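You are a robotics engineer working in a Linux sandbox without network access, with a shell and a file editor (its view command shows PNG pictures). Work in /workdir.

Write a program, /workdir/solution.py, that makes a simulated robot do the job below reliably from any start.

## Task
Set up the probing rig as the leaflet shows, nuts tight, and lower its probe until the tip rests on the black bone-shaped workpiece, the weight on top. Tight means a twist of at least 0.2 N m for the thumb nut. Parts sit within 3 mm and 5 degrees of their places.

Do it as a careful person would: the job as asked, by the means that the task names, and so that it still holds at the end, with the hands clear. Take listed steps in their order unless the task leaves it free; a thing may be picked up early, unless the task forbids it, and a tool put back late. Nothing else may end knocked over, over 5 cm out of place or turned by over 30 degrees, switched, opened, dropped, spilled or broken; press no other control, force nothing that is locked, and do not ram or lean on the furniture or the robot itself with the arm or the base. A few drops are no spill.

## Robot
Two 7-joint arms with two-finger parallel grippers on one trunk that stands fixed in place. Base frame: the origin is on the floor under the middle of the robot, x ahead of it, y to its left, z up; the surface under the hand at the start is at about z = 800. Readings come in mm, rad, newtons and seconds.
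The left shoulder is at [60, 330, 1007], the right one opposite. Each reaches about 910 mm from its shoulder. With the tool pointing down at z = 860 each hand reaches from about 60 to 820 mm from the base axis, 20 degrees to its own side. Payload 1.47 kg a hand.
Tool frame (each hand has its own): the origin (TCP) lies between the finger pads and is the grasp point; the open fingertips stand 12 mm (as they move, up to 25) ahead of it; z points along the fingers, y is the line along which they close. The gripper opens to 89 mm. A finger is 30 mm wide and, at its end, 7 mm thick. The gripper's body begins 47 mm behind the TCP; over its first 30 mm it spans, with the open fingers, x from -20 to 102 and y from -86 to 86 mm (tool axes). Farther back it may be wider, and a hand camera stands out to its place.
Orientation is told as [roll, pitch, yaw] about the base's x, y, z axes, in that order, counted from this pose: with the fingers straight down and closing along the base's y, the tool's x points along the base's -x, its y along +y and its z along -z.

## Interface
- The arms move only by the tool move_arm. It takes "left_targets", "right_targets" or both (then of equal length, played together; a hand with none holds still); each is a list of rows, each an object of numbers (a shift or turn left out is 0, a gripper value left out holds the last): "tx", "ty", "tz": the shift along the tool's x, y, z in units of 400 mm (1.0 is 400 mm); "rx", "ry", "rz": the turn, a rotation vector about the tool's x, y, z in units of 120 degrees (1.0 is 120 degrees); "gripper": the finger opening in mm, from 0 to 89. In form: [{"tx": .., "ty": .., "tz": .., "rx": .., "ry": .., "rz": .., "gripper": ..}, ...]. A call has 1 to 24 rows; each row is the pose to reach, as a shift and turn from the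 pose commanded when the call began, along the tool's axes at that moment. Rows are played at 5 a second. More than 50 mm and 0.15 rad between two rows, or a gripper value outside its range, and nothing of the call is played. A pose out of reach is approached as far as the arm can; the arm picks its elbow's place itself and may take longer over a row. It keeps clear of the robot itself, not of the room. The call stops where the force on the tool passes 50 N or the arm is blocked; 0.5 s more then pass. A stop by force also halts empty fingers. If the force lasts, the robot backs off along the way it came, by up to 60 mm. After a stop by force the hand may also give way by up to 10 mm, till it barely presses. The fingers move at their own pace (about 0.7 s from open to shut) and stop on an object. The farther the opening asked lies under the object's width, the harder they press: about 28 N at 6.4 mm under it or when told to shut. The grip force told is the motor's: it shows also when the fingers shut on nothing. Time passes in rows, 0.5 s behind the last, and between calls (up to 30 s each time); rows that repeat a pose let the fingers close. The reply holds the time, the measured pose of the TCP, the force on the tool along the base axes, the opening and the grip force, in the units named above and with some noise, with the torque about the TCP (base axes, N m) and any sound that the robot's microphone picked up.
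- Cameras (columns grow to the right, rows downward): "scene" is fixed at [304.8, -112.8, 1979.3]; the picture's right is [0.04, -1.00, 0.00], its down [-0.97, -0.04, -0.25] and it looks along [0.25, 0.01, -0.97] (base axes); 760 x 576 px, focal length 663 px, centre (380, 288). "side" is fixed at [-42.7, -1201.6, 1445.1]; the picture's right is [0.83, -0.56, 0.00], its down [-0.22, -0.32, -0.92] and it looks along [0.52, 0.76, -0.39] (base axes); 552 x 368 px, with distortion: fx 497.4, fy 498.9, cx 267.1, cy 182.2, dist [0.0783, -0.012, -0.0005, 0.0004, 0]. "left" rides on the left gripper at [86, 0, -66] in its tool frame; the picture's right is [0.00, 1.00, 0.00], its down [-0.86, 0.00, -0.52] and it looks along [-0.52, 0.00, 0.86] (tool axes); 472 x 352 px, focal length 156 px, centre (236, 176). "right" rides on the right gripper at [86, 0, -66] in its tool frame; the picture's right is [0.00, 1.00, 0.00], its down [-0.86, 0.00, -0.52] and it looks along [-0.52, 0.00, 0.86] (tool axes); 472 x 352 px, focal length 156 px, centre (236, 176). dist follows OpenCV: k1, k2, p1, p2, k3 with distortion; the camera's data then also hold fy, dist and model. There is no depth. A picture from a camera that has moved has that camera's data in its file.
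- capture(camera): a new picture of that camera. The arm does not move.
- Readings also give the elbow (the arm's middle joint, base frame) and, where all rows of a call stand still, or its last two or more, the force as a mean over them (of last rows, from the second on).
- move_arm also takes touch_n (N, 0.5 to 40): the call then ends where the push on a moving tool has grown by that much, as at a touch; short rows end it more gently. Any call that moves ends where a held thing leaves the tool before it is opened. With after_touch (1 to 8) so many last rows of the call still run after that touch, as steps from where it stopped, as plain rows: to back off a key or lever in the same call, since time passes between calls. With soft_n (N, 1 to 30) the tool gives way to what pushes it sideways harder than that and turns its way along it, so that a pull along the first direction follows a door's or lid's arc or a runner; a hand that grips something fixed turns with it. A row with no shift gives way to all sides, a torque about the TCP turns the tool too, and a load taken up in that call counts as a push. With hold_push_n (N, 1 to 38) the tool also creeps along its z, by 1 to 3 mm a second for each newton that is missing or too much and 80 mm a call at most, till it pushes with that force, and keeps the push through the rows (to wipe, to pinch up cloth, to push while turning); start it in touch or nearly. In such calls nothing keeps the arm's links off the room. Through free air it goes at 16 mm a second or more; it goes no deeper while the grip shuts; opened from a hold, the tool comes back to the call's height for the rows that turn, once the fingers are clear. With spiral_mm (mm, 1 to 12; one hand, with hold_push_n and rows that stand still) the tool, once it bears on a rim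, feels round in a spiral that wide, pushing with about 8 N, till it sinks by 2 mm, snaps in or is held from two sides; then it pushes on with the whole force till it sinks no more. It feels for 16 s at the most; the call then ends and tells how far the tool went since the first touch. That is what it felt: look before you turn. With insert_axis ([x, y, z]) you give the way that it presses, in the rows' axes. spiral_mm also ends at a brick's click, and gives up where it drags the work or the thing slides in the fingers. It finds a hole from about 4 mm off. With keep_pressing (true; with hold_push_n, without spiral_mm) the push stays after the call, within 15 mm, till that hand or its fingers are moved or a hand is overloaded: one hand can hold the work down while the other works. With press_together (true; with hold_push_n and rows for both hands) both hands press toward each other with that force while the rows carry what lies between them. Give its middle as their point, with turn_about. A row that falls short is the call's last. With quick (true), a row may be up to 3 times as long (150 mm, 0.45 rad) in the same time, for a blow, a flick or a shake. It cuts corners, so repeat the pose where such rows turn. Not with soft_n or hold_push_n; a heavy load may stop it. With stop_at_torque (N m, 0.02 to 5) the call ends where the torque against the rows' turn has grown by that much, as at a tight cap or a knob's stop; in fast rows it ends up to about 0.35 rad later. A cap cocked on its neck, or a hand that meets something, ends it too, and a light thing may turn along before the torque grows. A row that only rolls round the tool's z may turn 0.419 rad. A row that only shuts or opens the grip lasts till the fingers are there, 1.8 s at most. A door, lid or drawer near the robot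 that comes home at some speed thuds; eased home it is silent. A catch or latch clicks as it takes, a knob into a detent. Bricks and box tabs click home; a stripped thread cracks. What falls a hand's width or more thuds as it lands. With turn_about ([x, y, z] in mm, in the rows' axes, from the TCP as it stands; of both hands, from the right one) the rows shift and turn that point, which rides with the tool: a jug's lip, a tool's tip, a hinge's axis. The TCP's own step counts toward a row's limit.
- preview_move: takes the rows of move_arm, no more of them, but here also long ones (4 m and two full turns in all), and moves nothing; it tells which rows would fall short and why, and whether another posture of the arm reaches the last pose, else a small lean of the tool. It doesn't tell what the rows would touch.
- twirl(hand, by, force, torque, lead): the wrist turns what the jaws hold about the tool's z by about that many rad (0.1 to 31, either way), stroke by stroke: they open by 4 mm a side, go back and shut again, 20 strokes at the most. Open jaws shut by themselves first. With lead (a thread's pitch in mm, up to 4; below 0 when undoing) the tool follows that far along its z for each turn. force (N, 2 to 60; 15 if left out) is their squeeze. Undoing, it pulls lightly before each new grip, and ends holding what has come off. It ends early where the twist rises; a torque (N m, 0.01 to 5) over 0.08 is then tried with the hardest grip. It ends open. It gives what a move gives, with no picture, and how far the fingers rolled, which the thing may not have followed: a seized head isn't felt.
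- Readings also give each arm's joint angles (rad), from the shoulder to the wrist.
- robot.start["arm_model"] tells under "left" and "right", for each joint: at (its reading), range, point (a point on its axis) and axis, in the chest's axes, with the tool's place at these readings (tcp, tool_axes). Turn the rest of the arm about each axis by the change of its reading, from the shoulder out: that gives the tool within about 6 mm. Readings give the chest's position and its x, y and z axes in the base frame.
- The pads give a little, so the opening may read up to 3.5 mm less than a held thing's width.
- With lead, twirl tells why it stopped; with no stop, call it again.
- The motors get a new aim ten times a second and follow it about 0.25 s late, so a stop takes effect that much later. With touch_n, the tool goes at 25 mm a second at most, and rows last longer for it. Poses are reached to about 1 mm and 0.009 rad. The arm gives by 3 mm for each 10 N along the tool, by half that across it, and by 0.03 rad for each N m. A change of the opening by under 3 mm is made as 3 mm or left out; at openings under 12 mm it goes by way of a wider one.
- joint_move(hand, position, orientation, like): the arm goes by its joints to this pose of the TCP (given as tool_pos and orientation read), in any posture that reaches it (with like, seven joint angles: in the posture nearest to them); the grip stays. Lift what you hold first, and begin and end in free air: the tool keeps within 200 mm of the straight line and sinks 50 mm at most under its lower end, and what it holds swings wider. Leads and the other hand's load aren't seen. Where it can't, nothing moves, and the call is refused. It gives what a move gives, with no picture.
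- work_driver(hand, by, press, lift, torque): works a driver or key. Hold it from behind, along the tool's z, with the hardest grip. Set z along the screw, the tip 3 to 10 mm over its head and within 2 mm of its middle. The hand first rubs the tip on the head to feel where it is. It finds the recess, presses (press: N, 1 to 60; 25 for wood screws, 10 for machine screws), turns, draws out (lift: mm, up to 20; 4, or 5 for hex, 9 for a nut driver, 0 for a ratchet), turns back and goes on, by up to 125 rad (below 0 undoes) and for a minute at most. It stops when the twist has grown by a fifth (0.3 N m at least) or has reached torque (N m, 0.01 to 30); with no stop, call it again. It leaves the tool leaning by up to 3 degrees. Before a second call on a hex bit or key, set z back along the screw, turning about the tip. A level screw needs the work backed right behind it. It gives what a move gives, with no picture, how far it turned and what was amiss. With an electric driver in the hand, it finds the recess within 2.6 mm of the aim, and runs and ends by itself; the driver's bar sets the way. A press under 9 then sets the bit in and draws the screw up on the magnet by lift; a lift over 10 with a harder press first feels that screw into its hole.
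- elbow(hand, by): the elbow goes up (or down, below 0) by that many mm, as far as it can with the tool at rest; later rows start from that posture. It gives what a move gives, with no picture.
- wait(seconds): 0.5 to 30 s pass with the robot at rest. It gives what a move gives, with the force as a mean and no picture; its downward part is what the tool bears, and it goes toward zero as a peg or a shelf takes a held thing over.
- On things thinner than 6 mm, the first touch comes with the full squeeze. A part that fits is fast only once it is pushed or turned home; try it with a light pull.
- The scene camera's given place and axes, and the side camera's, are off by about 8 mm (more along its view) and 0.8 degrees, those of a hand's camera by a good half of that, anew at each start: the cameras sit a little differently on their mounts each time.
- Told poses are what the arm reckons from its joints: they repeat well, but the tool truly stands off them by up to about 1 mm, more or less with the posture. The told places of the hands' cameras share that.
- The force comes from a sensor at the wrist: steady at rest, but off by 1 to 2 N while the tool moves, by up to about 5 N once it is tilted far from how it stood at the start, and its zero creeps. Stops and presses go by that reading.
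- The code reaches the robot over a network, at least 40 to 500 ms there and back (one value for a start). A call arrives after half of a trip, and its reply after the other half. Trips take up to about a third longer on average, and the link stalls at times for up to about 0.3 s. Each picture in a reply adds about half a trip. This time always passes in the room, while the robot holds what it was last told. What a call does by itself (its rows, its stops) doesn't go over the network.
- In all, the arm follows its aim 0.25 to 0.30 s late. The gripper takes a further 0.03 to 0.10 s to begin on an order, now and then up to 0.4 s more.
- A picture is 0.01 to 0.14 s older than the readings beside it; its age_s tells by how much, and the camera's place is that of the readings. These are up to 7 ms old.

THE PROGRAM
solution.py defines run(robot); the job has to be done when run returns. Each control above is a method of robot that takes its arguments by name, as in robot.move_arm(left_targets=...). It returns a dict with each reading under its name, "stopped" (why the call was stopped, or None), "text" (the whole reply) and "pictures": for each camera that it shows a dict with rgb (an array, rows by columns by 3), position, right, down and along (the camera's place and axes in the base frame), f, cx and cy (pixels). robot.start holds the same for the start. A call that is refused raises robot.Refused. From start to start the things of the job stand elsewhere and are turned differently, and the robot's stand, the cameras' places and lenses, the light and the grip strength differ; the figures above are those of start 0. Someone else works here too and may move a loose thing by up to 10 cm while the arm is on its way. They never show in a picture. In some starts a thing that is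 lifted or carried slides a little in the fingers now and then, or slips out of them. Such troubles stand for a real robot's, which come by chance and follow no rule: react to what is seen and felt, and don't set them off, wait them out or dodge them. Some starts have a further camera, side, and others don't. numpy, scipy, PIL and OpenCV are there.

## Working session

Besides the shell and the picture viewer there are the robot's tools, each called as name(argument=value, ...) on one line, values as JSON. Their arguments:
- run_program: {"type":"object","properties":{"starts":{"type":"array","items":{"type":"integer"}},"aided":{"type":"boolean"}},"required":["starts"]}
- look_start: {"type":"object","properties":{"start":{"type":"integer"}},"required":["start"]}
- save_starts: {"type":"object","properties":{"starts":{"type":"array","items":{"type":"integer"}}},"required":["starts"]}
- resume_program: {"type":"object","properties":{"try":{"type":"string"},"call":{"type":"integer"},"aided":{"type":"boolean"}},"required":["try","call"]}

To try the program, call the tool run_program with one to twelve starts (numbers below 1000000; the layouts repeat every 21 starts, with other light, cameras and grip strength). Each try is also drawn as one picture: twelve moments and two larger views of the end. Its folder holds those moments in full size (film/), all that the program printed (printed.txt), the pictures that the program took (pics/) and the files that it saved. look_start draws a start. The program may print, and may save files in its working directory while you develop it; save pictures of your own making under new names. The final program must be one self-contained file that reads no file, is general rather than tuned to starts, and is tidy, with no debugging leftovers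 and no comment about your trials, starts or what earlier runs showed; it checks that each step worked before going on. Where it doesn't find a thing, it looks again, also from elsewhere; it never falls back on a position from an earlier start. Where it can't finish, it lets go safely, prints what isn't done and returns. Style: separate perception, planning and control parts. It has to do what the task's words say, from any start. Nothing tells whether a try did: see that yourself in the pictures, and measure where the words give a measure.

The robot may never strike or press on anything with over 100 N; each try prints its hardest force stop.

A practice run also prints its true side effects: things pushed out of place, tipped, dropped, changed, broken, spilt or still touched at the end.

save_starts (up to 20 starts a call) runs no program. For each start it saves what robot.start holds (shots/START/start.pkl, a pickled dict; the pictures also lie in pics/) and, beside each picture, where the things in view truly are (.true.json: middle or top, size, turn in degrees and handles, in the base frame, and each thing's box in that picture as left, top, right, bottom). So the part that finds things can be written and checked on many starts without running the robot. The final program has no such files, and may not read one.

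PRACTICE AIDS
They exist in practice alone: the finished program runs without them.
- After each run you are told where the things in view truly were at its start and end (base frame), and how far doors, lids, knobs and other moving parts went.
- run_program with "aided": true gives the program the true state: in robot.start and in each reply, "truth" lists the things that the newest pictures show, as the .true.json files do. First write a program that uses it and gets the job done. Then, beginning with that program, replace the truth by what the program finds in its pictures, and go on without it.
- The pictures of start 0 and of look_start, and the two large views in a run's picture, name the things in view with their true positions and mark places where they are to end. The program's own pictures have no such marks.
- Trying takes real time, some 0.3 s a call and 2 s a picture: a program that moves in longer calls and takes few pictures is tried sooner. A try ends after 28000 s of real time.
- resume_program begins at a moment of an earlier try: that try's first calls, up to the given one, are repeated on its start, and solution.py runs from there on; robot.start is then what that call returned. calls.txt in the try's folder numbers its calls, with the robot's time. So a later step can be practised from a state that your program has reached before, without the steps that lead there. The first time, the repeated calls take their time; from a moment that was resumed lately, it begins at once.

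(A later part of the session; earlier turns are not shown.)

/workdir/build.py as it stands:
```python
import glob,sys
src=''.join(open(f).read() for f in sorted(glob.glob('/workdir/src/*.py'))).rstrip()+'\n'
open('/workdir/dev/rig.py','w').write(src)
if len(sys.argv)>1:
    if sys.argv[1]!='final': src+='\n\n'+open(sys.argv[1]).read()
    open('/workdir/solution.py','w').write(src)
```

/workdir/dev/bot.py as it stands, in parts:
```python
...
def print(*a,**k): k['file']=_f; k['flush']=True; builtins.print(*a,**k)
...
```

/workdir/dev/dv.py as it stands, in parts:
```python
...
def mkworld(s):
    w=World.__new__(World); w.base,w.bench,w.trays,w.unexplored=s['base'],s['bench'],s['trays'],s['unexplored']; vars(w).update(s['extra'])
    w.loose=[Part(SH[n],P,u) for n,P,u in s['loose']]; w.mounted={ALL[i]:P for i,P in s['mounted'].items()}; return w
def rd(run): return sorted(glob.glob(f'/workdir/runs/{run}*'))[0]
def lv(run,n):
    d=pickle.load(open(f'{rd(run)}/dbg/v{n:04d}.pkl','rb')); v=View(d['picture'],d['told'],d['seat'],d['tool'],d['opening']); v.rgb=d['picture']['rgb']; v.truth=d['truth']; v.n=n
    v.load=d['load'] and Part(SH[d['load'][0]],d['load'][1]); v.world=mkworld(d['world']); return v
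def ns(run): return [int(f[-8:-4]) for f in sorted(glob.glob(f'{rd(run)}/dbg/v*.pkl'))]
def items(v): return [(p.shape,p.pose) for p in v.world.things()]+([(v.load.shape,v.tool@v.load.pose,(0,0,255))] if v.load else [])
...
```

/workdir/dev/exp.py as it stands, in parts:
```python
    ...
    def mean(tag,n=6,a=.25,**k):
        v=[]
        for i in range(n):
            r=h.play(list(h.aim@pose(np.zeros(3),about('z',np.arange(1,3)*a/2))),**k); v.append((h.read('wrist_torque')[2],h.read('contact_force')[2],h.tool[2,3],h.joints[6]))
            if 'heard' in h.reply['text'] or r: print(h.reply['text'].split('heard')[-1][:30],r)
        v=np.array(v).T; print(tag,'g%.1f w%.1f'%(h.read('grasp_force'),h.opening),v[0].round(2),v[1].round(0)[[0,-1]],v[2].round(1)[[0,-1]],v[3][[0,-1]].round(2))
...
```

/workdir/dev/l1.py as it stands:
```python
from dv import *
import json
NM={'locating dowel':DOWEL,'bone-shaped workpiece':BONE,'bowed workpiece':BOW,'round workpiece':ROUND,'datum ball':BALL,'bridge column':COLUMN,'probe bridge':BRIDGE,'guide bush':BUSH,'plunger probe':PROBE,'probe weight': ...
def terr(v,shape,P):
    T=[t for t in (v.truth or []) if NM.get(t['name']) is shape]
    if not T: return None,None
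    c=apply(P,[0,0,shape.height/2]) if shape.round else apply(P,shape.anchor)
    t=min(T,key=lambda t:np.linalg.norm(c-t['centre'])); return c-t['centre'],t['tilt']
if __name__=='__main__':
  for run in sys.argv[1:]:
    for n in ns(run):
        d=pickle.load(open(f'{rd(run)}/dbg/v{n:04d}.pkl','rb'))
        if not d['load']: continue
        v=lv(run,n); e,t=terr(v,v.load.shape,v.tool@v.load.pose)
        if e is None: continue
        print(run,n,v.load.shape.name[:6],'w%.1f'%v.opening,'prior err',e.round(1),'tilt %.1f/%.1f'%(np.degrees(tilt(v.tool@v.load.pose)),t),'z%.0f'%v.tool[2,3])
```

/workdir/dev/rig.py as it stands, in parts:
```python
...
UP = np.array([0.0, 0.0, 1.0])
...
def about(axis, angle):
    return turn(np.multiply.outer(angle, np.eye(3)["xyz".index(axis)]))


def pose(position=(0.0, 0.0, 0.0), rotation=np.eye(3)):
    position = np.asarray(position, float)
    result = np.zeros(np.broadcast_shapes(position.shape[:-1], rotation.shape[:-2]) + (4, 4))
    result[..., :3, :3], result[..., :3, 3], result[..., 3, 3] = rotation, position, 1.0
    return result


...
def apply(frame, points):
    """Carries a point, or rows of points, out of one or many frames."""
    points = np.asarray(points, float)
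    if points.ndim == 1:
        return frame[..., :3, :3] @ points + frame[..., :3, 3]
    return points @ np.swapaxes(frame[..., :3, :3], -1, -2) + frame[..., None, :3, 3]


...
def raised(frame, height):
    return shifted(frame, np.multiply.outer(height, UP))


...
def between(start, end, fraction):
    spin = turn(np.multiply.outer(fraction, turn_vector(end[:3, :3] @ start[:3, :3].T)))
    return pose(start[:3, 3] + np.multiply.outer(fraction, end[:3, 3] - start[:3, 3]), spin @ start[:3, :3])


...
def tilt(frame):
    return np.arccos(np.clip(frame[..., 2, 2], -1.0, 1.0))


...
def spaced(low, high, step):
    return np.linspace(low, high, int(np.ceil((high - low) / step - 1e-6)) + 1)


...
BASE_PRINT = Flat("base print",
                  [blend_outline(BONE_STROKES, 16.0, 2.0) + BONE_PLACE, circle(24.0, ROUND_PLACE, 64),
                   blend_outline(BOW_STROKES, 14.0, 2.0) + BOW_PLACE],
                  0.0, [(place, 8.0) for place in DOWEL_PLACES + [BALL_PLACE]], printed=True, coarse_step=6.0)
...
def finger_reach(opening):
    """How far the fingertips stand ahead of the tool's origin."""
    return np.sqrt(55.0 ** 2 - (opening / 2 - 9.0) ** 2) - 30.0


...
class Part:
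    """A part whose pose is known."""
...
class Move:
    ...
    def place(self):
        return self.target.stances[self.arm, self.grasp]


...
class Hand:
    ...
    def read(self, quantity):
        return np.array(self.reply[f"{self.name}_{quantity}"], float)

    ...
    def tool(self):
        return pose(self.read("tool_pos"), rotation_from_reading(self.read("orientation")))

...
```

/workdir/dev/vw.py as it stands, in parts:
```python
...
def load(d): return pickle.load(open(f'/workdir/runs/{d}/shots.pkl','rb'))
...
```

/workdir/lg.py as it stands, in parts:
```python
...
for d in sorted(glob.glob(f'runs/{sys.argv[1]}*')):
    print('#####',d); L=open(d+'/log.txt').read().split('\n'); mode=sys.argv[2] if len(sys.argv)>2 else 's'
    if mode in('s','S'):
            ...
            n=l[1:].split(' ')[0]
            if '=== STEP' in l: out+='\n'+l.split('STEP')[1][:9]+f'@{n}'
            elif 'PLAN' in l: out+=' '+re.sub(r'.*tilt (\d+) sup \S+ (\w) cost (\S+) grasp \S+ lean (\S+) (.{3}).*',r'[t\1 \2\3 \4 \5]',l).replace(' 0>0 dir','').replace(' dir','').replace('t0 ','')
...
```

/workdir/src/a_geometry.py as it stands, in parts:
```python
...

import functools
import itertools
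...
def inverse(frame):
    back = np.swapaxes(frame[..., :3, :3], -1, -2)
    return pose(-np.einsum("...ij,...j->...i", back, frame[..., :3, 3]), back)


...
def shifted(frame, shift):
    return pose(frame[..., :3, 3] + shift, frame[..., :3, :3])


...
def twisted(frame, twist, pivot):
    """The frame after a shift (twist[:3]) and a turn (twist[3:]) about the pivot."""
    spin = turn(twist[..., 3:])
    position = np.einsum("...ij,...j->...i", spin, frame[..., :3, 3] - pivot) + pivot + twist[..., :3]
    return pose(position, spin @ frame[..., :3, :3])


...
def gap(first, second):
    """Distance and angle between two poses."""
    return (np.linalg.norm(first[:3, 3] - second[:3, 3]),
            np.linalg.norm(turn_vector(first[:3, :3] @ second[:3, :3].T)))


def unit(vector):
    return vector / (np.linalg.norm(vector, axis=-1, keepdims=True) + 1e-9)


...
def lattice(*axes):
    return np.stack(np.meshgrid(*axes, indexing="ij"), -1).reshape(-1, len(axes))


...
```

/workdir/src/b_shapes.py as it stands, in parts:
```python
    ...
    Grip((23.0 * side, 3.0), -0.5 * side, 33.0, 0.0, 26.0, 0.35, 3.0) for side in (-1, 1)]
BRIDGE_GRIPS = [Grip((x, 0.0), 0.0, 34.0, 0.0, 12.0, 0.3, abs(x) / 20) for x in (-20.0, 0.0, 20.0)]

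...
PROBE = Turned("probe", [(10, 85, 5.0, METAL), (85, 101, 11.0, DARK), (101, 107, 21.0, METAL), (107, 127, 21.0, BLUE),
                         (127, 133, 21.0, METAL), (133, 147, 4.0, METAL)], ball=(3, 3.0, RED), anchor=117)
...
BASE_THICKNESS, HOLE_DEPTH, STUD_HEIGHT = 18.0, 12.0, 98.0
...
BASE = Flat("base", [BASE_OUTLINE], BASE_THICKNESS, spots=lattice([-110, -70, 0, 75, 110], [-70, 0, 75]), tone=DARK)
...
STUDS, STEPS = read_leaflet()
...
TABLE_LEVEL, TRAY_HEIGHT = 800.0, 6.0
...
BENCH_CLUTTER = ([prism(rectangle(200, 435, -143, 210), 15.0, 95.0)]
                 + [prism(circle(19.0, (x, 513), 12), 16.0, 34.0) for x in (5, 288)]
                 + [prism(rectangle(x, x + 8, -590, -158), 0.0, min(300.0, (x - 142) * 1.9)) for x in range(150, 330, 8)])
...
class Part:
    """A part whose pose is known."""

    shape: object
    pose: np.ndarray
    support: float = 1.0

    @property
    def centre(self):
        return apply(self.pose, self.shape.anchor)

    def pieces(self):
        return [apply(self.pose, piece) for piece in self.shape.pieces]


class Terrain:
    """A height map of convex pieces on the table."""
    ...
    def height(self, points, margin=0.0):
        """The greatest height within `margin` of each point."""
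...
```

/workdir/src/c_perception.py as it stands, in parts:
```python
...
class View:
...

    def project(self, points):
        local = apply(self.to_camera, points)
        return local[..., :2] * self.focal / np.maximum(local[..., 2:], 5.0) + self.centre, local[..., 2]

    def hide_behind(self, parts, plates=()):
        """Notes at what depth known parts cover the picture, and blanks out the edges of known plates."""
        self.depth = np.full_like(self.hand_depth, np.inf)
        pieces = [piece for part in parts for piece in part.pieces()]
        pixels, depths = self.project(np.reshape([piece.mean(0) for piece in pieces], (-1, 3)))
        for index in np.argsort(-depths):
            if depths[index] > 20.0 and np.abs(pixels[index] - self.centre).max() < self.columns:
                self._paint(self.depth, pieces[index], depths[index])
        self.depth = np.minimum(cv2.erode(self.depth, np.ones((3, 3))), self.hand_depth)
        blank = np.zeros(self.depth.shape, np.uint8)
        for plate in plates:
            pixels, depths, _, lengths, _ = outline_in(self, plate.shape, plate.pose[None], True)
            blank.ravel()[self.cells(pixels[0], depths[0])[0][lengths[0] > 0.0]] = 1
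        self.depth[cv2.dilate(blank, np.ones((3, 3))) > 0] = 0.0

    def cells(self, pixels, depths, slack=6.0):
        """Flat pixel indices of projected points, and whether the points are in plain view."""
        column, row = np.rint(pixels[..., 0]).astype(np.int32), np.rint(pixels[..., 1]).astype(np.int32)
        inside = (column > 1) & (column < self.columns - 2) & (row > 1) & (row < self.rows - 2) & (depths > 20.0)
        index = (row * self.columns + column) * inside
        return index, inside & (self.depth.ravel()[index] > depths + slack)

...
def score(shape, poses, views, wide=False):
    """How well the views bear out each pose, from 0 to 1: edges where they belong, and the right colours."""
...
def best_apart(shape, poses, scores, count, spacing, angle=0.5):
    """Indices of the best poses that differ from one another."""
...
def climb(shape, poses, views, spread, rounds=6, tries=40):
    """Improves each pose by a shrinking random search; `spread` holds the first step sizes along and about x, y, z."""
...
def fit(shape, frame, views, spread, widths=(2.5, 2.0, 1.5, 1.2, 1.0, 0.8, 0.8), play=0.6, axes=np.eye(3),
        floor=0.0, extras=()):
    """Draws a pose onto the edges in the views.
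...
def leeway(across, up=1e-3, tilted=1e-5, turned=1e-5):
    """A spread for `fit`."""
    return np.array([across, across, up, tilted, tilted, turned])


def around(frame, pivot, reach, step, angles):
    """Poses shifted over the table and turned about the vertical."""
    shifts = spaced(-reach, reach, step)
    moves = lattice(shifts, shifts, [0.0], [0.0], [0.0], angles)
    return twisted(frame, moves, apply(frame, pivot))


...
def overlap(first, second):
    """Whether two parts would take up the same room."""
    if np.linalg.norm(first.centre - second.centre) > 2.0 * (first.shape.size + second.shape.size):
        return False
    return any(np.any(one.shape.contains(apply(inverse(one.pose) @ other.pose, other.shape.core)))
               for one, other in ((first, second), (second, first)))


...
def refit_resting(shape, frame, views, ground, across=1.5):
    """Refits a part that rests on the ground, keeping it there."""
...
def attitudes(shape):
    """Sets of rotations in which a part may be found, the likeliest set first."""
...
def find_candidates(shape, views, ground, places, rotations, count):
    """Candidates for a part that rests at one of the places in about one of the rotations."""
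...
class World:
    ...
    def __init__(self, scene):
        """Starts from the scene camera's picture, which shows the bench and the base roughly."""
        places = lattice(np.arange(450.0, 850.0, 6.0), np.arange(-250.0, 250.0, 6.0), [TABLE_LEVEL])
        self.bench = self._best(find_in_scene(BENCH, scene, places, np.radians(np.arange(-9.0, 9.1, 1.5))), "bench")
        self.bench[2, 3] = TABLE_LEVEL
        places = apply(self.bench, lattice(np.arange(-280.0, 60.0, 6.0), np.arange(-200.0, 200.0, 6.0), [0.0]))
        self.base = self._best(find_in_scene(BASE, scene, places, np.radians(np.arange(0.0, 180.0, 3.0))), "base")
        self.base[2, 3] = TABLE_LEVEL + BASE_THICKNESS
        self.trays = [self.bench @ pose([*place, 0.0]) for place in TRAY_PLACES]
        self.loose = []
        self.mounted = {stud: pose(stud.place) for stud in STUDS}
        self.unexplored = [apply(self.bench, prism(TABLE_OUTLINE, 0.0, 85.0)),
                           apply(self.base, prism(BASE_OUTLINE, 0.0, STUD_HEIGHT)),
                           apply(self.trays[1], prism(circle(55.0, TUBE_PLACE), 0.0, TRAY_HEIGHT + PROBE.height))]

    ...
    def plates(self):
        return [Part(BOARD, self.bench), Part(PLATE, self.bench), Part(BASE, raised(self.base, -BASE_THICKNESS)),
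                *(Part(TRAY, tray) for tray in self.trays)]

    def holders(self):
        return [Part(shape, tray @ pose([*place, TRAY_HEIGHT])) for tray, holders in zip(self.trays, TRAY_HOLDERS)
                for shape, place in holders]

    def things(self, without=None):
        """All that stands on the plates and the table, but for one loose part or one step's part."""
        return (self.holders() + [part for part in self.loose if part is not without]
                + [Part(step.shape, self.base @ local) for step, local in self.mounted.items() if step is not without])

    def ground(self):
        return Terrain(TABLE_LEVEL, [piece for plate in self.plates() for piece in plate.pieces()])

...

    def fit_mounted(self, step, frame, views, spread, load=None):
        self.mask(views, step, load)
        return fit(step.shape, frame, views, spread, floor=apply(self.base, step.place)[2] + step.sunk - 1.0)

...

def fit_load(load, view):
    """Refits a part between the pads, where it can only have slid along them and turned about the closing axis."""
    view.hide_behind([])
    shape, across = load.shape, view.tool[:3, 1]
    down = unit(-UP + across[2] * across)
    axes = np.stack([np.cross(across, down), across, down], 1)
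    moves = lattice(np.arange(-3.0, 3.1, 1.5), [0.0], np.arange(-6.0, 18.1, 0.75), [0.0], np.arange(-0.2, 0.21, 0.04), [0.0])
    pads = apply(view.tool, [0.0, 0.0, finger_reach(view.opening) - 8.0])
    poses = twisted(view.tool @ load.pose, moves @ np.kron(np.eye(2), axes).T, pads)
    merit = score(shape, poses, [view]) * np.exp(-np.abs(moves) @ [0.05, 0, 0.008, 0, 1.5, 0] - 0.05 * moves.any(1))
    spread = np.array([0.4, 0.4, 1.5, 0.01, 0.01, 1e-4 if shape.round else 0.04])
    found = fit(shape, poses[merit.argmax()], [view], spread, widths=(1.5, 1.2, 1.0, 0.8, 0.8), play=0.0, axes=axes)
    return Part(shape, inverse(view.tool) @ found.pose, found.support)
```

View /workdir/pics/a.png

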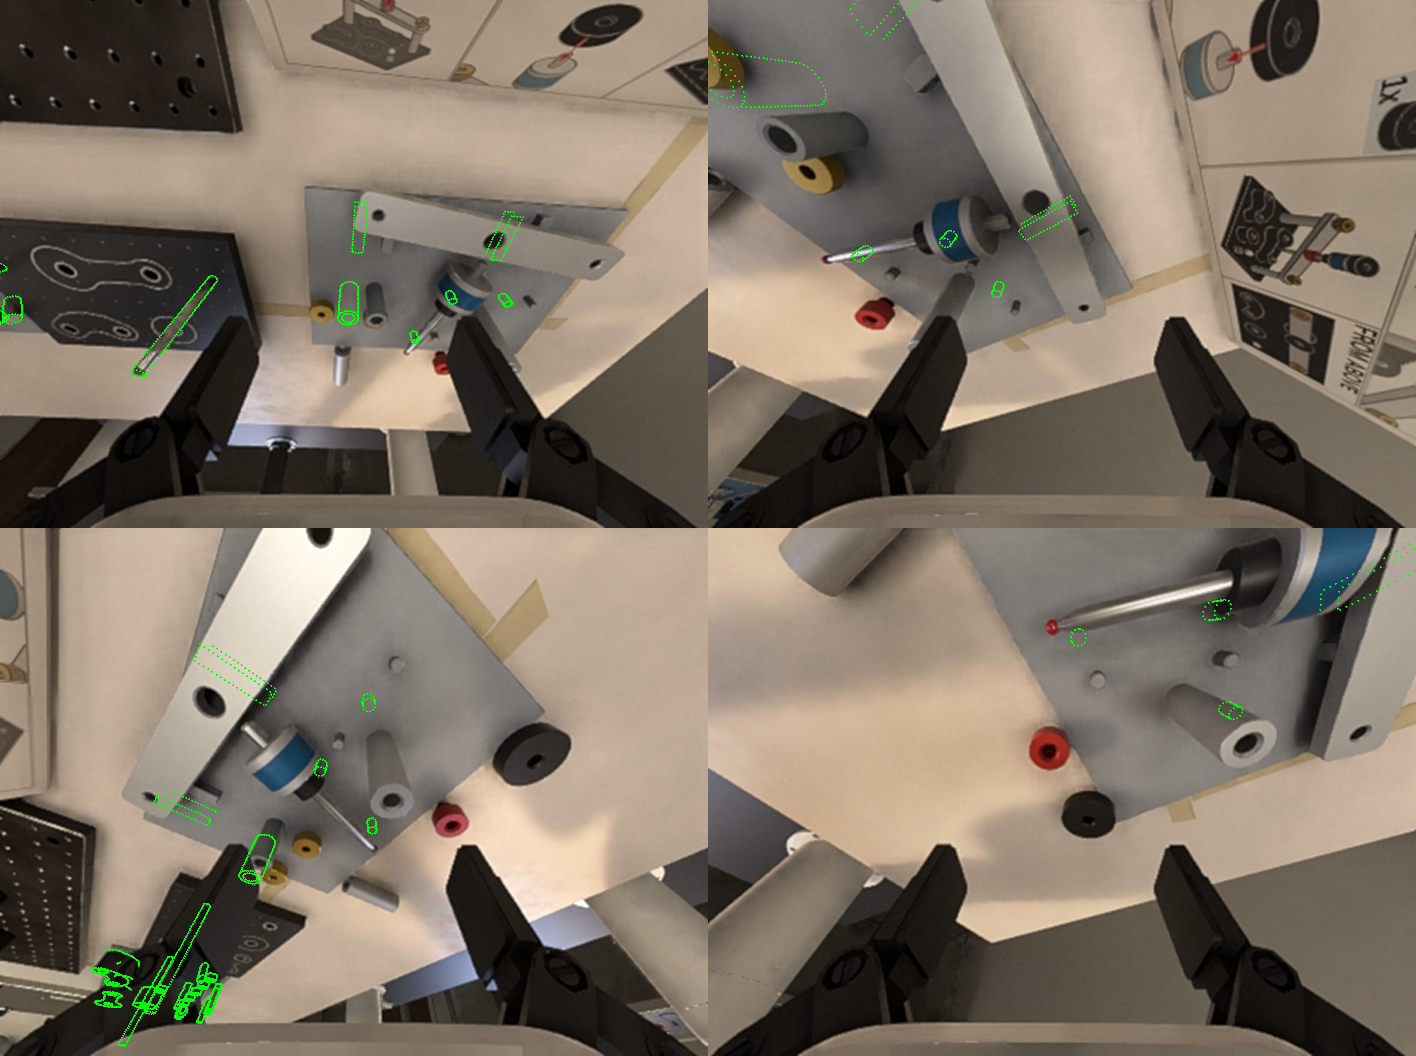

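```bash
cd /workdir && python3 - <<'EOF'
p='src/c_perception.py'; s=open(p).read()
s=s[:s.index('def fit_load(load, view):')].rstrip()+'''

    def follow_load(self, load, views):
        """A held part as it now sits in the tool's frame.

        The grasp tells its place better than a picture does, so that place stands unless the views plainly show that
        the part has slid down or swung between the pads."""
        for view in views:
            view.hide_behind([], self.plates() + self.things() + [Part(BASE_PRINT, self.base)])
        down = unit(-views[-1].tool[2, :3] * [1.0, 0.0, 1.0])
        axes = np.stack([np.cross([0.0, 1.0, 0.0], down), [0.0, 1.0, 0.0], down], 1)
        pads = np.array([0.0, 0.0, finger_reach(views[-1].opening) - 8.0])
        views = [view.from_tool() for view in views]
        moves = lattice(np.arange(-3.0, 3.1, 1.0), [0.0], np.arange(-3.0, 18.1, 0.75), [0.0], np.arange(-0.24, 0.25, 0.04), [0.0])
        poses = twisted(load.pose, moves @ np.kron(np.eye(2), axes).T, pads)
        merits = score(load.shape, poses, views) * np.exp(-np.abs(moves) @ [0.06, 0.0, 0.005, 0.0, 1.2, 0.0])
        unmoved = np.all(np.abs(moves) <= [1.1, 0.0, 1.6, 0.0, 0.01, 0.0], axis=1)
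        self.ratio = merits.max(), merits[unmoved].max(), moves[merits.argmax()]
        if merits.max() < 1.2 * merits[unmoved].max() + 0.02:
            return load
        spread = np.array([0.4, 0.2, 1.5, 0.003, 0.01, 0.003])
        found = fit(load.shape, poses[merits.argmax()], views, spread, widths=(1.5, 1.2, 1.0, 0.8, 0.8), play=0.0, axes=axes)
        return Part(load.shape, found.pose)
'''
s=s.replace('''    def project(self, points):
        local =''','''    def from_tool(self):
        """The same view, told in the frame of the tool that took it."""
        view = copy.copy(self)
        view.camera = inverse(self.tool) @ self.camera
        view.eye, view.to_camera, view.tool = view.camera[:3, 3], inverse(view.camera), np.eye(4)
        return view

    def project(self, points):
        local =''')
s=s.replace('''            blank.ravel()[self.cells(pixels[0], depths[0])[0][lengths[0] > 0.0]] = 1
        self.depth[cv2.dilate(blank, np.ones((3, 3))) > 0] = 0.0
''','''            blank.ravel()[self.cells(pixels[0], depths[0])[0][lengths[0] > 0.0]] = 1 + plate.shape.printed
        self.depth[(cv2.dilate(blank, np.ones((3, 3))) > 0) | (cv2.dilate(blank, np.ones((5, 5))) > 1)] = 0.0
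''')
open(p,'w').write(s)
p='src/a_geometry.py'; s=open(p).read(); s=s.replace('import functools','import copy\nimport functools'); open(p,'w').write(s)
EOF
python3 build.py; cd dev; cat > l2.py <<'EOF'
from l1 import *
for run in sys.argv[1:]:
    N=ns(run); prev=None
    for n in N:
        d=pickle.load(open(f'{rd(run)}/dbg/v{n:04d}.pkl','rb'))
        if not d['load'] or d['opening']<5: prev=None; continue
        if prev is None: prev=lv(run,n); continue
        a,b=prev,lv(run,n); prev=None; L=a.load; w=a.world; out=f'{run[-6:]} {n} {L.shape.name[:6]:6s}'
        e,_=terr(a,L.shape,a.tool@L.pose); out+=' ez%4.1f'%(e[2] if e is not None else 0)
        down=-a.tool[2,:3]
        for s in (0,4,8):
          for vs in ([a],[a,b]):
            P=Part(L.shape,shifted(L.pose,-s*down)); R=w.follow_load(P,vs); m=w.ratio
            out+=' |%.2f/%.2f %s'%(m[0],m[1],'   -    ' if R is P else '%4.1f,%3.0f'%(np.linalg.norm(R.centre-L.centre),np.degrees(gap(R.pose,L.pose)[1])))
        print(out)
EOF
python3 l2.py 009_start0 010_start0 010_start1 010_start3 010_start5 | sed 's/start/s/'
```

```text
s0 122 dowel  ez 0.1 |0.20/0.20    -     |0.33/0.30    -     |0.21/0.14  0.5,  5 |0.32/0.24  1.5,  3 |0.21/0.14  0.3,  2 |0.33/0.21  0.2,  2
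s0 150 dowel  ez 0.7 |0.30/0.30    -     |0.37/0.37    -     |0.28/0.19  0.3,  0 |0.37/0.24  0.3,  0 |0.28/0.15  0.3,  0 |0.38/0.18  0.4,  0
s0 179 dowel  ez 0.7 |0.34/0.34    -     |0.41/0.41    -     |0.33/0.21  0.4,  0 |0.40/0.14  0.4,  0 |0.32/0.14  0.3,  0 |0.39/0.11  0.4,  0
s0 208 dowel  ez 0.8 |0.25/0.25    -     |0.33/0.27    -     |0.25/0.09  1.4,  0 |0.32/0.11  4.5,  0 |0.23/0.14  2.7,  0 |0.33/0.15  2.9,  0
s0 236 dowel  ez 7.4 |0.21/0.12  6.5,  5 |0.31/0.16  6.9,  0 |0.21/0.18    -     |0.31/0.23  6.9,  0 |0.20/0.09  5.9,  4 |0.30/0.13  6.9,  0
s0 121 dowel  ez-0.3 |0.16/0.15    -     |0.28/0.28    -     |0.16/0.14    -     |0.29/0.28    -     |0.15/0.07  3.2,  0 |0.28/0.15  4.3,  0
s0 149 dowel  ez 0.6 |0.29/0.29    -     |0.39/0.39    -     |0.30/0.17  0.2,  0 |0.40/0.24  0.1,  0 |0.29/0.15  0.1,  0 |0.39/0.18  0.1,  0
s0 181 dowel  ez-0.0 |0.31/0.31    -     |0.39/0.39    -     |0.29/0.18  1.7,  0 |0.37/0.15  1.6,  0 |0.29/0.14  1.7,  0 |0.36/0.14  1.6,  0
s0 208 dowel  ez 0.5 |0.28/0.28    -     |0.38/0.36    -     |0.28/0.21  1.4,  2 |0.38/0.28  1.3,  2 |0.28/0.13  1.5,  0 |0.38/0.13  1.5,  0
s0 236 dowel  ez 0.0 |0.21/0.15  3.5,  0 |0.26/0.26    -     |0.20/0.12  3.1,  0 |0.27/0.20  0.6,  0 |0.19/0.04  3.3,  2 |0.26/0.07  0.7,  2
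s0 265 round  ez 0.2 |0.66/0.66    -     |0.70/0.70    -     |0.63/0.17  1.0,  0 |0.65/0.16  1.0,  0 |0.64/0.06  1.0,  0 |0.67/0.07  1.0,  0
s0 297 bone-s ez 0.6 |0.56/0.56    -     |0.62/0.62    -     |0.55/0.37  1.5,  0 |0.60/0.40  1.8,  0 |0.55/0.20  1.1,  0 |0.60/0.20  1.7,  0
s0 325 datum  ez 0.3 |0.45/0.45    -     |0.51/0.51    -     |0.45/0.31  0.4,  2 |0.50/0.32  0.3,  2 |0.43/0.10  0.7,  2 |0.49/0.09  0.5,  2
s0 370 column ez-0.4 |0.49/0.49    -     |0.53/0.53    -     |0.49/0.40    -     |0.52/0.43    -     |0.48/0.33  0.8,  0 |0.50/0.37  0.7,  1
s0 430 thumb  ez 0.0 |0.37/0.37    -     |0.42/0.42    -     |0.36/0.13  1.0,  0 |0.41/0.15  1.0,  0 |0.37/0.07  1.0,  2 |0.41/0.09  1.0,  2
s0 462 thumb  ez 0.0 |0.44/0.17  5.9,  0 |0.46/0.17  6.0,  1 |0.44/0.11  5.8,  0 |0.48/0.12  5.9,  1 |0.43/0.12  5.7,  0 |0.46/0.13  5.9,  1
s0 494 guide  ez 0.3 |0.41/0.41    -     |0.45/0.45    -     |0.39/0.14  2.5,  0 |0.42/0.17  2.5,  0 |0.39/0.06  2.5,  0 |0.43/0.07  1.6,  0
s0 541 weight ez 0.2 |0.39/0.39    -     |0.39/0.39    -     |0.37/0.18  1.3,  0 |0.37/0.18  1.7,  1 |0.37/0.08  1.4,  0 |0.37/0.09  1.7,  1
s1 124 dowel  ez 0.3 |0.27/0.24    -     |0.35/0.33    -     |0.27/0.27    -     |0.35/0.28    -     |0.26/0.09  2.5,  0 |0.34/0.19  2.0,  5
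s1 157 dowel  ez-0.2 |0.29/0.28    -     |0.34/0.34    -     |0.28/0.24    -     |0.34/0.28    -     |0.28/0.10  0.7,  0 |0.33/0.13  0.4,  0
s1 186 dowel  ez 0.4 |0.32/0.30    -     |0.39/0.38    -     |0.32/0.16  0.5,  2 |0.39/0.18  0.6,  0 |0.30/0.09  0.5,  0 |0.37/0.13  0.9,  0
s1 214 dowel  ez 0.8 |0.24/0.24    -     |0.32/0.32    -     |0.24/0.07  1.1,  2 |0.33/0.09  1.2,  2 |0.25/0.09  2.1,  0 |0.34/0.12  2.1,  1
s1 261 round  ez 0.6 |0.56/0.56    -     |0.60/0.60    -     |0.54/0.10  1.5,  0 |0.58/0.10  1.5,  0 |0.53/0.06  1.5,  0 |0.57/0.05  1.5,  0
s1 291 bowed  ez-0.1 |0.43/0.43    -     |0.44/0.44    -     |0.40/0.18  0.8,  0 |0.42/0.23  1.1,  1 |0.40/0.15  0.7,  0 |0.42/0.12  1.0,  1
s1 319 bone-s ez 0.5 |0.40/0.40    -     |0.47/0.47    -     |0.40/0.25  0.9,  0 |0.46/0.30  1.0,  0 |0.39/0.15  0.9,  0 |0.43/0.18  1.0,  0
s1 348 datum  ez 0.3 |0.47/0.47    -     |0.51/0.51    -     |0.47/0.23  0.7,  0 |0.51/0.24  0.7,  0 |0.44/0.09  1.3,  2 |0.48/0.06  0.9,  0
s1 376 column ez-0.2 |0.45/0.45    -     |0.53/0.53    -     |0.44/0.29  0.7,  0 |0.51/0.39  0.7,  0 |0.43/0.21  0.8,  0 |0.51/0.27  0.6,  0
s1 407 column ez-0.7 |0.51/0.51    -     |0.60/0.60    -     |0.51/0.39  0.4,  0 |0.59/0.49    -     |0.50/0.23  0.4,  0 |0.58/0.24  0.5,  0
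s1 443 thumb  ez 0.0 |0.46/0.46    -     |0.52/0.52    -     |0.44/0.41    -     |0.51/0.46    -     |0.44/0.20  0.1,  2 |0.50/0.14  0.3,  0
s1 475 thumb  ez 0.0 |0.34/0.34    -     |0.37/0.37    -     |0.33/0.14  0.2,  0 |0.36/0.16  0.3,  1 |0.32/0.04  0.1,  0 |0.35/0.03  1.3,  1
s3 124 dowel  ez 1.2 |0.27/0.24    -     |0.38/0.34    -     |0.26/0.20  0.8,  2 |0.36/0.25  0.8,  0 |0.27/0.09  1.3,  0 |0.37/0.14  0.8,  0
s3 152 dowel  ez 0.1 |0.30/0.30    -     |0.40/0.40    -     |0.31/0.21  1.0,  0 |0.35/0.26  0.3,  0 |0.30/0.13  0.4,  0 |0.37/0.19  0.4,  0
s3 181 dowel  ez-0.4 |0.32/0.32    -     |0.41/0.41    -     |0.32/0.17  0.1,  2 |0.38/0.18  0.1,  2 |0.33/0.12  0.2,  2 |0.41/0.15  0.2,  2
s3 210 dowel  ez 0.2 |0.25/0.25    -     |0.37/0.37    -     |0.25/0.15  0.3,  0 |0.37/0.20  1.3,  0 |0.26/0.06  0.2,  0 |0.35/0.10  0.2,  0
s3 240 dowel  ez 1.1 |0.21/0.19    -     |0.33/0.33    -     |0.20/0.13  0.1,  2 |0.32/0.13  0.2,  2 |0.20/0.10  3.9,  0 |0.32/0.15  0.2,  2
s3 271 round  ez-0.5 |0.47/0.47    -     |0.52/0.52    -     |0.45/0.19  1.2,  0 |0.50/0.19  1.0,  0 |0.47/0.05  0.4,  0 |0.52/0.05  0.5,  0
s3 300 bowed  ez-0.5 |0.65/0.65    -     |0.69/0.69    -     |0.64/0.34  0.2,  0 |0.67/0.34  0.4,  0 |0.63/0.09  0.2,  0 |0.66/0.10  0.4,  0
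s3 329 bone-s ez 1.0 |0.57/0.57    -     |0.56/0.56    -     |0.57/0.41  0.2,  0 |0.55/0.42  0.2,  0 |0.55/0.16  0.2,  0 |0.54/0.20  0.2,  0
s3 358 datum  ez-0.4 |0.47/0.47    -     |0.50/0.50    -     |0.46/0.38    -     |0.50/0.41    -     |0.46/0.12  0.3,  0 |0.49/0.13  0.3,  0
s3 387 column ez-0.2 |0.60/0.60    -     |0.66/0.66    -     |0.60/0.42  0.9,  1 |0.65/0.45  1.0,  1 |0.57/0.39  0.8,  1 |0.62/0.41  1.0,  1
s3 434 bridge ez-0.4 |0.68/0.68    -     |0.73/0.73    -     |0.69/0.49  1.8,  2 |0.72/0.50  0.8,  1 |0.67/0.19  0.3,  1 |0.71/0.19  0.8,  1
s3 464 thumb  ez 0.0 |0.58/0.58    -     |0.64/0.64    -     |0.58/0.28  0.7,  0 |0.64/0.28  0.8,  0 |0.58/0.12  0.7,  0 |0.63/0.13  0.7,  0
s3 545 probe  ez 0.2 |0.49/0.38  2.8,  0 |0.52/0.39  2.8,  1 |0.49/0.27  4.0,  0 |0.50/0.27  4.1,  1 |0.49/0.17  2.8,  0 |0.51/0.19  2.8,  0
s3 572 weight ez-0.0 |0.46/0.44    -     |0.52/0.52    -     |0.45/0.12  1.9,  2 |0.52/0.16  2.1,  2 |0.45/0.07  1.9,  2 |0.52/0.05  2.0,  2
s5 128 dowel  ez 0.6 |0.27/0.27    -     |0.35/0.35    -     |0.28/0.14  0.4,  0 |0.37/0.20  0.5,  0 |0.26/0.11  1.7,  0 |0.35/0.17  1.8,  0
s5 162 dowel  ez-0.1 |0.24/0.24    -     |0.33/0.33    -     |0.24/0.23    -     |0.32/0.24  0.8,  0 |0.23/0.09  0.7,  0 |0.32/0.11  0.7,  0
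s5 194 dowel  ez 0.3 |0.24/0.24    -     |0.34/0.34    -     |0.24/0.14  1.3,  0 |0.34/0.18  1.2,  0 |0.22/0.07  0.0,  0 |0.32/0.10  0.1,  0
s5 222 dowel  ez 0.3 |0.25/0.25    -     |0.36/0.36    -     |0.24/0.17  1.3,  0 |0.33/0.24  1.4,  0 |0.23/0.10  0.4,  2 |0.35/0.14  0.3,  2
s5 273 round  ez 0.3 |0.55/0.55    -     |0.55/0.55    -     |0.56/0.15  1.5,  0 |0.55/0.16  1.5,  0 |0.57/0.07  1.5,  0 |0.56/0.08  1.5,  0
s5 304 bowed  ez 0.8 |0.41/0.41    -     |0.42/0.42    -     |0.42/0.15  1.4,  0 |0.43/0.15  1.8,  0 |0.42/0.04  1.8,  0 |0.43/0.07  1.8,  0
s5 333 bone-s ez 0.2 |0.52/0.52    -     |0.57/0.57    -     |0.51/0.33  0.2,  0 |0.55/0.36  0.2,  0 |0.51/0.16  0.1,  0 |0.55/0.16  0.2,  0
s5 362 datum  ez 0.7 |0.36/0.35    -     |0.38/0.35    -     |0.36/0.34    -     |0.37/0.34    -     |0.35/0.22  1.4,  4 |0.36/0.25  1.5,  4
s5 392 column ez-0.1 |0.37/0.37    -     |0.52/0.52    -     |0.39/0.25  0.7,  0 |0.53/0.35  0.4,  0 |0.39/0.21  2.1,  0 |0.48/0.26  1.9,  0
```

```bash
cd /workdir && python3 - <<'EOF'
p='src/c_perception.py'; s=open(p).read()
a=s.index('    def ground(self):')
s=s[:a]+'''    def ground(self, things=()):
        return Terrain(TABLE_LEVEL, [piece for part in [*self.plates(), *things] for piece in part.pieces()])

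    def terrain(self, *without):
        return Terrain(TABLE_LEVEL, [piece for part in self.plates() + self.things(*without) for piece in part.pieces()]
                       + [apply(self.bench, piece) for piece in BENCH_CLUTTER] + self.unexplored)

    def mask(self, views, without=None, load=None):
        """Prepares views for looking at one thing: the others hide what is behind them, and their edges do not count."""
        plates = [] if without is BASE else self.plates() + [Part(BASE_PRINT, self.base)]
        things = self.things(without)
        for view in views:
            view.hide_behind(things + ([Part(load.shape, view.tool @ load.pose)] if load else []), plates)

    def lacking(self, shape):
        """How many parts of this shape are neither mounted nor known to lie about."""
        return (sum(step.shape is shape and step not in self.mounted for step in STEPS)
                - sum(part.shape is shape for part in self.loose))

    def search(self, shape, views, points, least=LIKELY, on_top=False):
        """Looks for the lacking parts of one shape over these points of the table, and notes those found.

        They are taken to rest on the table or a plate or, with `on_top`, also on other things."""
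        ground = self.ground(self.things() if on_top else ())
        places = np.c_[points[:, :2], ground.height(points, 4.5)]
        candidates = []
        for rotations in attitudes(shape):
            if self.lacking(shape):
                self.mask(views)
                for part in find_candidates(shape, views, ground, places, rotations, self.lacking(shape)):
                    part.support -= 0.12 * sum(overlap(part, decoy) for decoy in self.decoys if decoy.shape is shape)
                    candidates.append(part)
                self._accept(candidates, self.SURE)
        self._accept(candidates, least)

    def _accept(self, candidates, least):
        for part in sorted(candidates, key=lambda candidate: -candidate.support):
            if (part.support >= least and self.lacking(part.shape)
                    and not any(overlap(part, other) for other in self.loose + self.things()[len(self.holders()):])):
                self.loose.append(part)

    def follow_base(self, views, load=None):
        """Refits the base, which shifts at a touch; tells whether the views bear it out."""
        found = self._fit_base(self.base, views, load)
        if found.support > 0.4:
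            self.base = found.pose
        return found.support > 0.4

    def search_base(self, views, load):
        """Looks for the base round the place where it stood; tells whether it was found."""
        for view in views:
            view.hide_behind([Part(load.shape, view.tool @ load.pose)] if load else [])
        poses = around(raised(self.base, -BASE_THICKNESS), BASE.anchor, 126.0, 6.0, np.arange(-1.6, 1.6, 0.05))
        poses = poses[best_apart(BASE, poses, score(BASE, poses, views, wide=True), 6, 12.0, 0.1)]
        poses = raised(climb(BASE, poses, views, np.array([3.0, 3.0, 0.0, 0.0, 0.0, 0.025]))[0], BASE_THICKNESS)
        fits = [self._fit_base(frame @ pose(np.zeros(3), about("z", angle)), views, load)
                for frame in poses for angle in (0.0, np.pi)]
        best = max(fits, key=lambda found: found.support)
        if best.support > 0.4:
            self.base = best.pose
        return best.support > 0.4

    def _fit_base(self, frame, views, load):
        known, self.base = self.base, frame
        self.mask(views, BASE, load)
        self.base = known
        return fit(BASE_PRINT, frame, views, leeway(2.0, turned=0.015), play=0.4,
                   extras=[Part(BASE, pose(-BASE_THICKNESS * UP))])

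    def follow_part(self, part, views):
        """Refits a loose part; tells whether the views show it there rather than a little way off or not at all."""
        self.mask(views, part)
        shape = part.shape
        found = refit_resting(shape, part.pose, views, self.ground())
        rivals = around(found.pose, shape.anchor, 15.0, 1.5, np.array([0.0, -4.0, 4.0, -8.0, 8.0]) / shape.size)
        best_rival = score(shape, rivals, views).max()
        if found.support < 0.22 or best_rival > 1.3 * score(shape, found.pose[None], views)[0] + 0.03:
            return False
        part.pose = found.pose
        return True

    def gone(self, views):
        """The loose parts, not yet looked at closely, that the views should show and do not."""
        self.mask(views)
        fits = {part: fit(part.shape, part.pose, views, leeway(2.0, 2.0, 0.02, 0.02)) for part in self.loose
                if not part.examined and np.linalg.norm(part.centre - views[0].eye) < 220.0}
        return [part for part, found in fits.items() if found.seen > 80.0 and found.support < 0.12]

    def fit_mounted(self, step, frame, views, spread, load=None):
        self.mask(views, step, load)
        return fit(step.shape, frame, views, spread, floor=apply(self.base, step.place)[2] + step.sunk - 1.0)

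    def find_on_place(self, step, views):
        """Fits a step's part anywhere on its way down into its place."""
        self.mask(views, step)
        heights = np.arange(0.0, step.stroke + 3.0, 1.0)
        poses = raised(self.goal(step), heights)
        merits = score(step.shape, poses, views) * np.where(heights < 1.5, 1.2, 1.0)
        wobble = 0.5 / step.shape.size
        return self.fit_mounted(step, poses[merits.argmax()], views, leeway(0.8, 1.0, wobble, wobble / 2))

    def in_place(self, step, frame):
        """Whether a step's part sits where it belongs in this pose."""
        goal, shape = self.goal(step), step.shape
        askew = tilt(frame) if shape.round else gap(frame, goal)[1]
        return np.linalg.norm(apply(frame, shape.anchor) - apply(goal, shape.anchor)) < 2.7 and askew < 0.08

    def follow_mates(self, step, views, load):
        """Refits the parts that a step's part goes onto."""
        for mate in step.mates:
            if mate not in STUDS:
                spread = leeway(0.5, 0.3, 0.02 if mate.shape is PROBE else 0.003, 0.005)
                found = self.fit_mounted(mate, self.base @ self.mounted[mate], views, spread, load)
                self.mounted[mate] = inverse(self.base) @ found.pose

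    def goal(self, step):
        """Where a step's part is to go, given how its mates really stand."""
        frame = pose(step.place)
        if step.mates:
            tops = [mate.shape.height * UP for mate in step.mates]
            planned = np.array([mate.place + top for mate, top in zip(step.mates, tops)])
            real = np.array([apply(self.mounted[mate], top) for mate, top in zip(step.mates, tops)])
            turned = np.arctan2(*(real[-1] - real[0] + [1e-3, 0.0, 0.0])[1::-1])
            frame = pose(step.place + np.mean(real - planned, 0) * [1.0, 1.0, 0.0], about("z", turned))
        return self.base @ frame

    def follow_load(self, load, views, lifted_along):
        """A held part as it now sits in the tool's frame.

        The grasp tells its place better than a picture does, so that place stands unless the views plainly show that
        the part has swung or slid between the pads: against the way it was lifted, downwards, or in between."""
        for view in views:
            view.hide_behind([], self.plates() + self.things() + [Part(BASE_PRINT, self.base)])
        pads = np.array([0.0, 0.0, finger_reach(views[-1].opening) - 8.0])
        moves = lattice(np.arange(-3.0, 3.1, 1.0), [0.0], np.arange(-3.0, 18.1, 0.75), [0.0], np.arange(-6, 7) * 0.04, [0.0])
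        prior = np.exp(-np.abs(moves) @ [0.06, 0.0, 0.005, 0.0, 1.2, 0.0])
        unmoved = np.all(np.abs(moves) <= [1.1, 0.0, 1.6, 0.0, 0.01, 0.0], axis=1)
        slopes = [np.arctan2(-up[0], -up[2]) for up in (lifted_along, views[-1].tool[2, :3])]
        views = [view.from_tool() for view in views]
        options, staying = [], 0.0
        for axes in about("y", spaced(min(slopes), max(slopes), 0.6)):
            poses = twisted(load.pose, moves @ np.kron(np.eye(2), axes).T, pads)
            merits = score(load.shape, poses, views) * prior
            options.append((merits.max(), poses[merits.argmax()], axes))
            staying = max(staying, merits[unmoved].max())
        merit, frame, axes = max(options, key=lambda option: option[0])
        if merit < 1.2 * staying + 0.02:
            return load
        spread = np.array([0.4, 0.2, 1.5, 0.003, 0.01, 0.003])
        return Part(load.shape, fit(load.shape, frame, views, spread, (1.5, 1.2, 1.0, 0.8, 0.8), 0.0, axes).pose)
'''
s=s.replace('''    def things(self, without=None):
        """All that stands on the plates and the table, but for one loose part or one step's part."""
        return (self.holders() + [part for part in self.loose if part is not without]
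                + [Part(step.shape, self.base @ local) for step, local in self.mounted.items() if step is not without])
''','''    def things(self, *without):
        """All that stands on the plates and the table, but for the given loose parts or steps' parts."""
        return (self.holders() + [part for part in self.loose if part not in without]
                + [Part(step.shape, self.base @ local) for step, local in self.mounted.items() if step not in without])
''')
s=s.replace("        self.loose = []\n","        self.loose, self.decoys = [], []\n")
open(p,'w').write(s)
p='src/b_shapes.py'; s=open(p).read()
s=s.replace('''    support: float = 1.0

    @property
    def centre''','''    support: float = 1.0
    examined: bool = False

    @property
    def centre''')
s=s.replace("abs(x) / 20) for x in (-20.0, 0.0, 20.0)]","(x / 25) ** 2) for x in np.arange(-60.0, 61.0, 20.0)]")
open(p,'w').write(s)
s=open('dev/dv.py').read().replace("vars(w).update(s['extra'])","vars(w).update(s['extra']); w.decoys=[]"); open('dev/dv.py','w').write(s)
EOF
python3 build.py; cd dev; cat > m1.py <<'EOF'
from l1 import *
import re
for run in sys.argv[1:]:
    L=open(rd(run)+'/log.txt').read().split('\n'); N=ns(run); cur=None
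    for k,l in enumerate(L):
        if '=== STEP' in l: cur=int(l.split('STEP')[1].split()[0])
        if 'fit_mounted' in l and ('=== STEP' in L[k+1] or 'END' in L[k+1]):
            n=int(l[1:].split()[0]); vs=[lv(run,N[N.index(n)-1]),lv(run,n)]; w=vs[1].world; step=STEPS[cur]; w.mounted.pop(step,None); w.follow_base(vs)
            e,t=terr(vs[1],step.shape,w.goal(step)); out=f'{run[-6:]} {cur:2d} {step.shape.name[:6]:6s} true {np.linalg.norm(e) if e is not None else 0:5.1f}'
            base=step.place
            for dz in (0,5,10):
                step.place=tuple(np.array(base)-[0,0,dz]); step.sunk+=dz; f=w.find_on_place(step,vs); out+=' | s%.2f z%4.1f %d'%(f.support,f.pose[2,3]-w.goal(step)[2,3],w.in_place(step,f.pose)); step.sunk-=dz
                if dz==0: out+=' t%.1f'%np.degrees(tilt(f.pose)); w.mounted[step]=inverse(w.base)@f.pose; keep=w.mounted.pop(step)
            step.place=base; w.mounted[step]=keep
            if cur<16:
                try: f=w.find_on_place(STEPS[cur+1],vs); out+=' | next s%.2f seen %.0f'%(f.support,f.seen)
                except KeyError: pass
            print(out)
EOF
python3 m1.py 010_start0 010_start1 010_start3 010_start5 | sed 's/start/s/'
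```

```text
s0  0 dowel  true  15.6 | s0.17 z 1.7 1 t0.4 | s0.28 z 0.4 1 | s0.15 z-0.2 1 | next s0.07 seen 71
s0  1 dowel  true   1.5 | s0.46 z 0.8 1 t0.4 | s0.47 z 6.4 0 | s0.47 z11.4 0 | next s0.06 seen 165
s0  2 dowel  true   1.1 | s0.51 z-0.1 1 t0.4 | s0.51 z 4.9 0 | s0.51 z 9.9 0 | next s0.00 seen 0
s0  3 dowel  true   0.8 | s0.49 z 0.7 1 t0.2 | s0.50 z 6.9 0 | s0.50 z11.9 0 | next s0.04 seen 17
s0  4 dowel  true   1.4 | s0.41 z 0.3 1 t0.2 | s0.41 z 5.3 0 | s0.41 z10.3 0 | next s0.06 seen 269
s0  5 round  true   1.0 | s0.48 z-0.8 1 t0.4 | s0.47 z 3.6 0 | s0.47 z 8.6 0 | next s0.13 seen 963
s0  8 datum  true   1.3 | s0.64 z 0.8 1 t0.4 | s0.64 z 4.5 0 | s0.64 z 9.5 0 | next s0.00 seen 0
s0 10 column true   0.6 | s0.64 z-0.6 1 t0.5 | s0.63 z 1.9 1 | s0.64 z 8.7 0 | next s0.08 seen 1554
s0 11 bridge true 303.4 | s0.07 z26.3 0 t0.0 | s0.08 z14.2 0 | s0.08 z19.2 0 | next s0.09 seen 520
s0 12 thumb  true   0.0 | s0.55 z-0.8 1 t1.5 | s0.51 z 2.2 1 | s0.53 z 8.2 0 | next s0.13 seen 85
s0 13 thumb  true   0.0 | s0.62 z 6.4 0 t2.4 | s0.62 z11.4 0 | s0.63 z15.8 0 | next s0.08 seen 419
s0 14 guide  true  88.8 | s0.06 z 0.9 1 t0.2 | s0.06 z-0.0 1 | s0.06 z 5.0 0 | next s0.06 seen 531
s1  0 dowel  true   1.8 | s0.39 z-0.1 1 t0.6 | s0.39 z 4.9 0 | s0.39 z 9.9 0 | next s0.13 seen 136
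s1  1 dowel  true   2.0 | s0.55 z 1.0 1 t0.6 | s0.55 z 6.0 0 | s0.55 z11.0 0 | next s0.07 seen 126
s1  2 dowel  true   1.6 | s0.53 z 1.0 1 t0.2 | s0.53 z 6.0 0 | s0.53 z11.0 0 | next s0.06 seen 128
s1  3 dowel  true   1.6 | s0.51 z 0.3 1 t0.1 | s0.51 z 5.3 0 | s0.51 z10.3 0 | next s0.05 seen 174
s1  5 round  true   3.5 | s0.61 z-1.4 1 t0.1 | s0.61 z 2.0 1 | s0.61 z 7.3 0 | next s0.10 seen 449
s1  6 bowed  true   2.3 | s0.47 z-0.1 1 t0.2 | s0.46 z 4.4 0 | s0.46 z 9.4 0 | next s0.17 seen 303
s1  7 bone-s true   2.5 | s0.54 z 0.1 1 t0.2 | s0.54 z 4.9 0 | s0.53 z 9.9 0 | next s0.05 seen 40
s1  8 datum  true   2.2 | s0.60 z-0.1 1 t0.3 | s0.60 z 4.9 0 | s0.60 z 9.9 0 | next s0.20 seen 79
s1  9 column true   0.2 | s0.71 z 0.3 1 t0.5 | s0.70 z 1.7 1 | s0.70 z 8.9 0 | next s0.12 seen 60
s1 10 column true   0.5 | s0.76 z-0.5 1 t0.1 | s0.73 z 1.9 1 | s0.73 z 8.2 0 | next s0.11 seen 619
s1 12 thumb  true   0.0 | s0.67 z 7.3 0 t0.4 | s0.67 z12.3 0 | s0.68 z16.3 0 | next s0.06 seen 22
s1 13 thumb  true   0.0 | s0.60 z 3.4 0 t0.7 | s0.59 z 8.4 0 | s0.59 z13.4 0
s3  0 dowel  true   0.8 | s0.50 z 0.9 1 t0.4 | s0.50 z 5.9 0 | s0.50 z10.9 0 | next s0.04 seen 108
s3  1 dowel  true   0.8 | s0.45 z-0.0 1 t0.2 | s0.45 z 5.0 0 | s0.45 z10.0 0 | next s0.00 seen 0
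s3  2 dowel  true   0.2 | s0.51 z 0.0 1 t0.2 | s0.51 z 5.0 0 | s0.51 z10.0 0 | next s0.04 seen 162
s3  3 dowel  true   0.9 | s0.48 z 0.8 1 t0.7 | s0.48 z 5.8 0 | s0.51 z10.8 0 | next s0.05 seen 139
s3  4 dowel  true   0.5 | s0.52 z 0.9 1 t0.4 | s0.53 z 5.9 0 | s0.53 z10.9 0 | next s0.09 seen 245
s3  5 round  true   0.9 | s0.52 z-0.7 1 t0.4 | s0.52 z 4.3 0 | s0.52 z 9.3 0 | next s0.10 seen 79
s3  6 bowed  true   1.0 | s0.58 z-0.7 1 t0.2 | s0.57 z 4.0 0 | s0.57 z 9.0 0 | next s0.10 seen 1338
s3  7 bone-s true   0.5 | s0.45 z 0.3 1 t0.6 | s0.45 z 5.3 0 | s0.45 z10.3 0 | next s0.01 seen 29
s3  8 datum  true   0.7 | s0.67 z 0.6 1 t0.3 | s0.67 z 5.6 0 | s0.67 z10.6 0 | next s0.01 seen 35
s3  9 column true   0.7 | s0.75 z-0.5 1 t0.6 | s0.73 z 2.2 1 | s0.74 z 9.0 0 | next s0.13 seen 40
s3 11 bridge true   8.0 | s0.41 z-4.9 0 t0.5 | s0.49 z-4.0 0 | s0.53 z-1.2 1 | next s0.24 seen 271
s3 12 thumb  true   0.0 | s0.75 z-0.2 1 t2.2 | s0.75 z 4.8 0 | s0.75 z 9.8 0 | next s0.27 seen 290
s3 14 guide  true 442.2 | s0.13 z 9.2 0 t0.5 | s0.14 z-0.1 1 | s0.15 z 0.3 1 | next s0.12 seen 177
s3 15 probe  true  23.6 | s0.10 z70.5 0 t0.2 | s0.10 z74.9 0 | s0.19 z 0.0 1 | next s0.20 seen 248
s5  0 dowel  true   0.6 | s0.47 z 1.0 1 t0.4 | s0.47 z 6.0 0 | s0.47 z11.0 0 | next s0.09 seen 142
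s5  1 dowel  true   0.2 | s0.48 z 0.4 1 t0.5 | s0.48 z 5.4 0 | s0.48 z10.4 0 | next s0.11 seen 149
s5  2 dowel  true   0.9 | s0.47 z 1.2 1 t0.3 | s0.47 z 7.6 0 | s0.47 z12.6 0 | next s0.09 seen 155
s5  3 dowel  true   0.7 | s0.34 z 0.2 1 t0.3 | s0.34 z 5.2 0 | s0.34 z10.2 0 | next s0.10 seen 152
s5  6 bowed  true   0.7 | s0.38 z 0.1 1 t0.2 | s0.38 z 5.1 0 | s0.38 z10.1 0 | next s0.18 seen 249
s5  7 bone-s true   0.6 | s0.43 z 0.2 1 t0.2 | s0.43 z 5.2 0 | s0.43 z10.2 0 | next s0.07 seen 390
s5  8 datum  true   1.1 | s0.61 z 1.5 1 t0.5 | s0.60 z 7.2 0 | s0.60 z12.2 0 | next s0.17 seen 270
s5  9 column true   0.6 | s0.68 z 0.6 1 t0.6 | s0.68 z 5.6 0 | s0.68 z10.6 0 | next s0.05 seen 106
```

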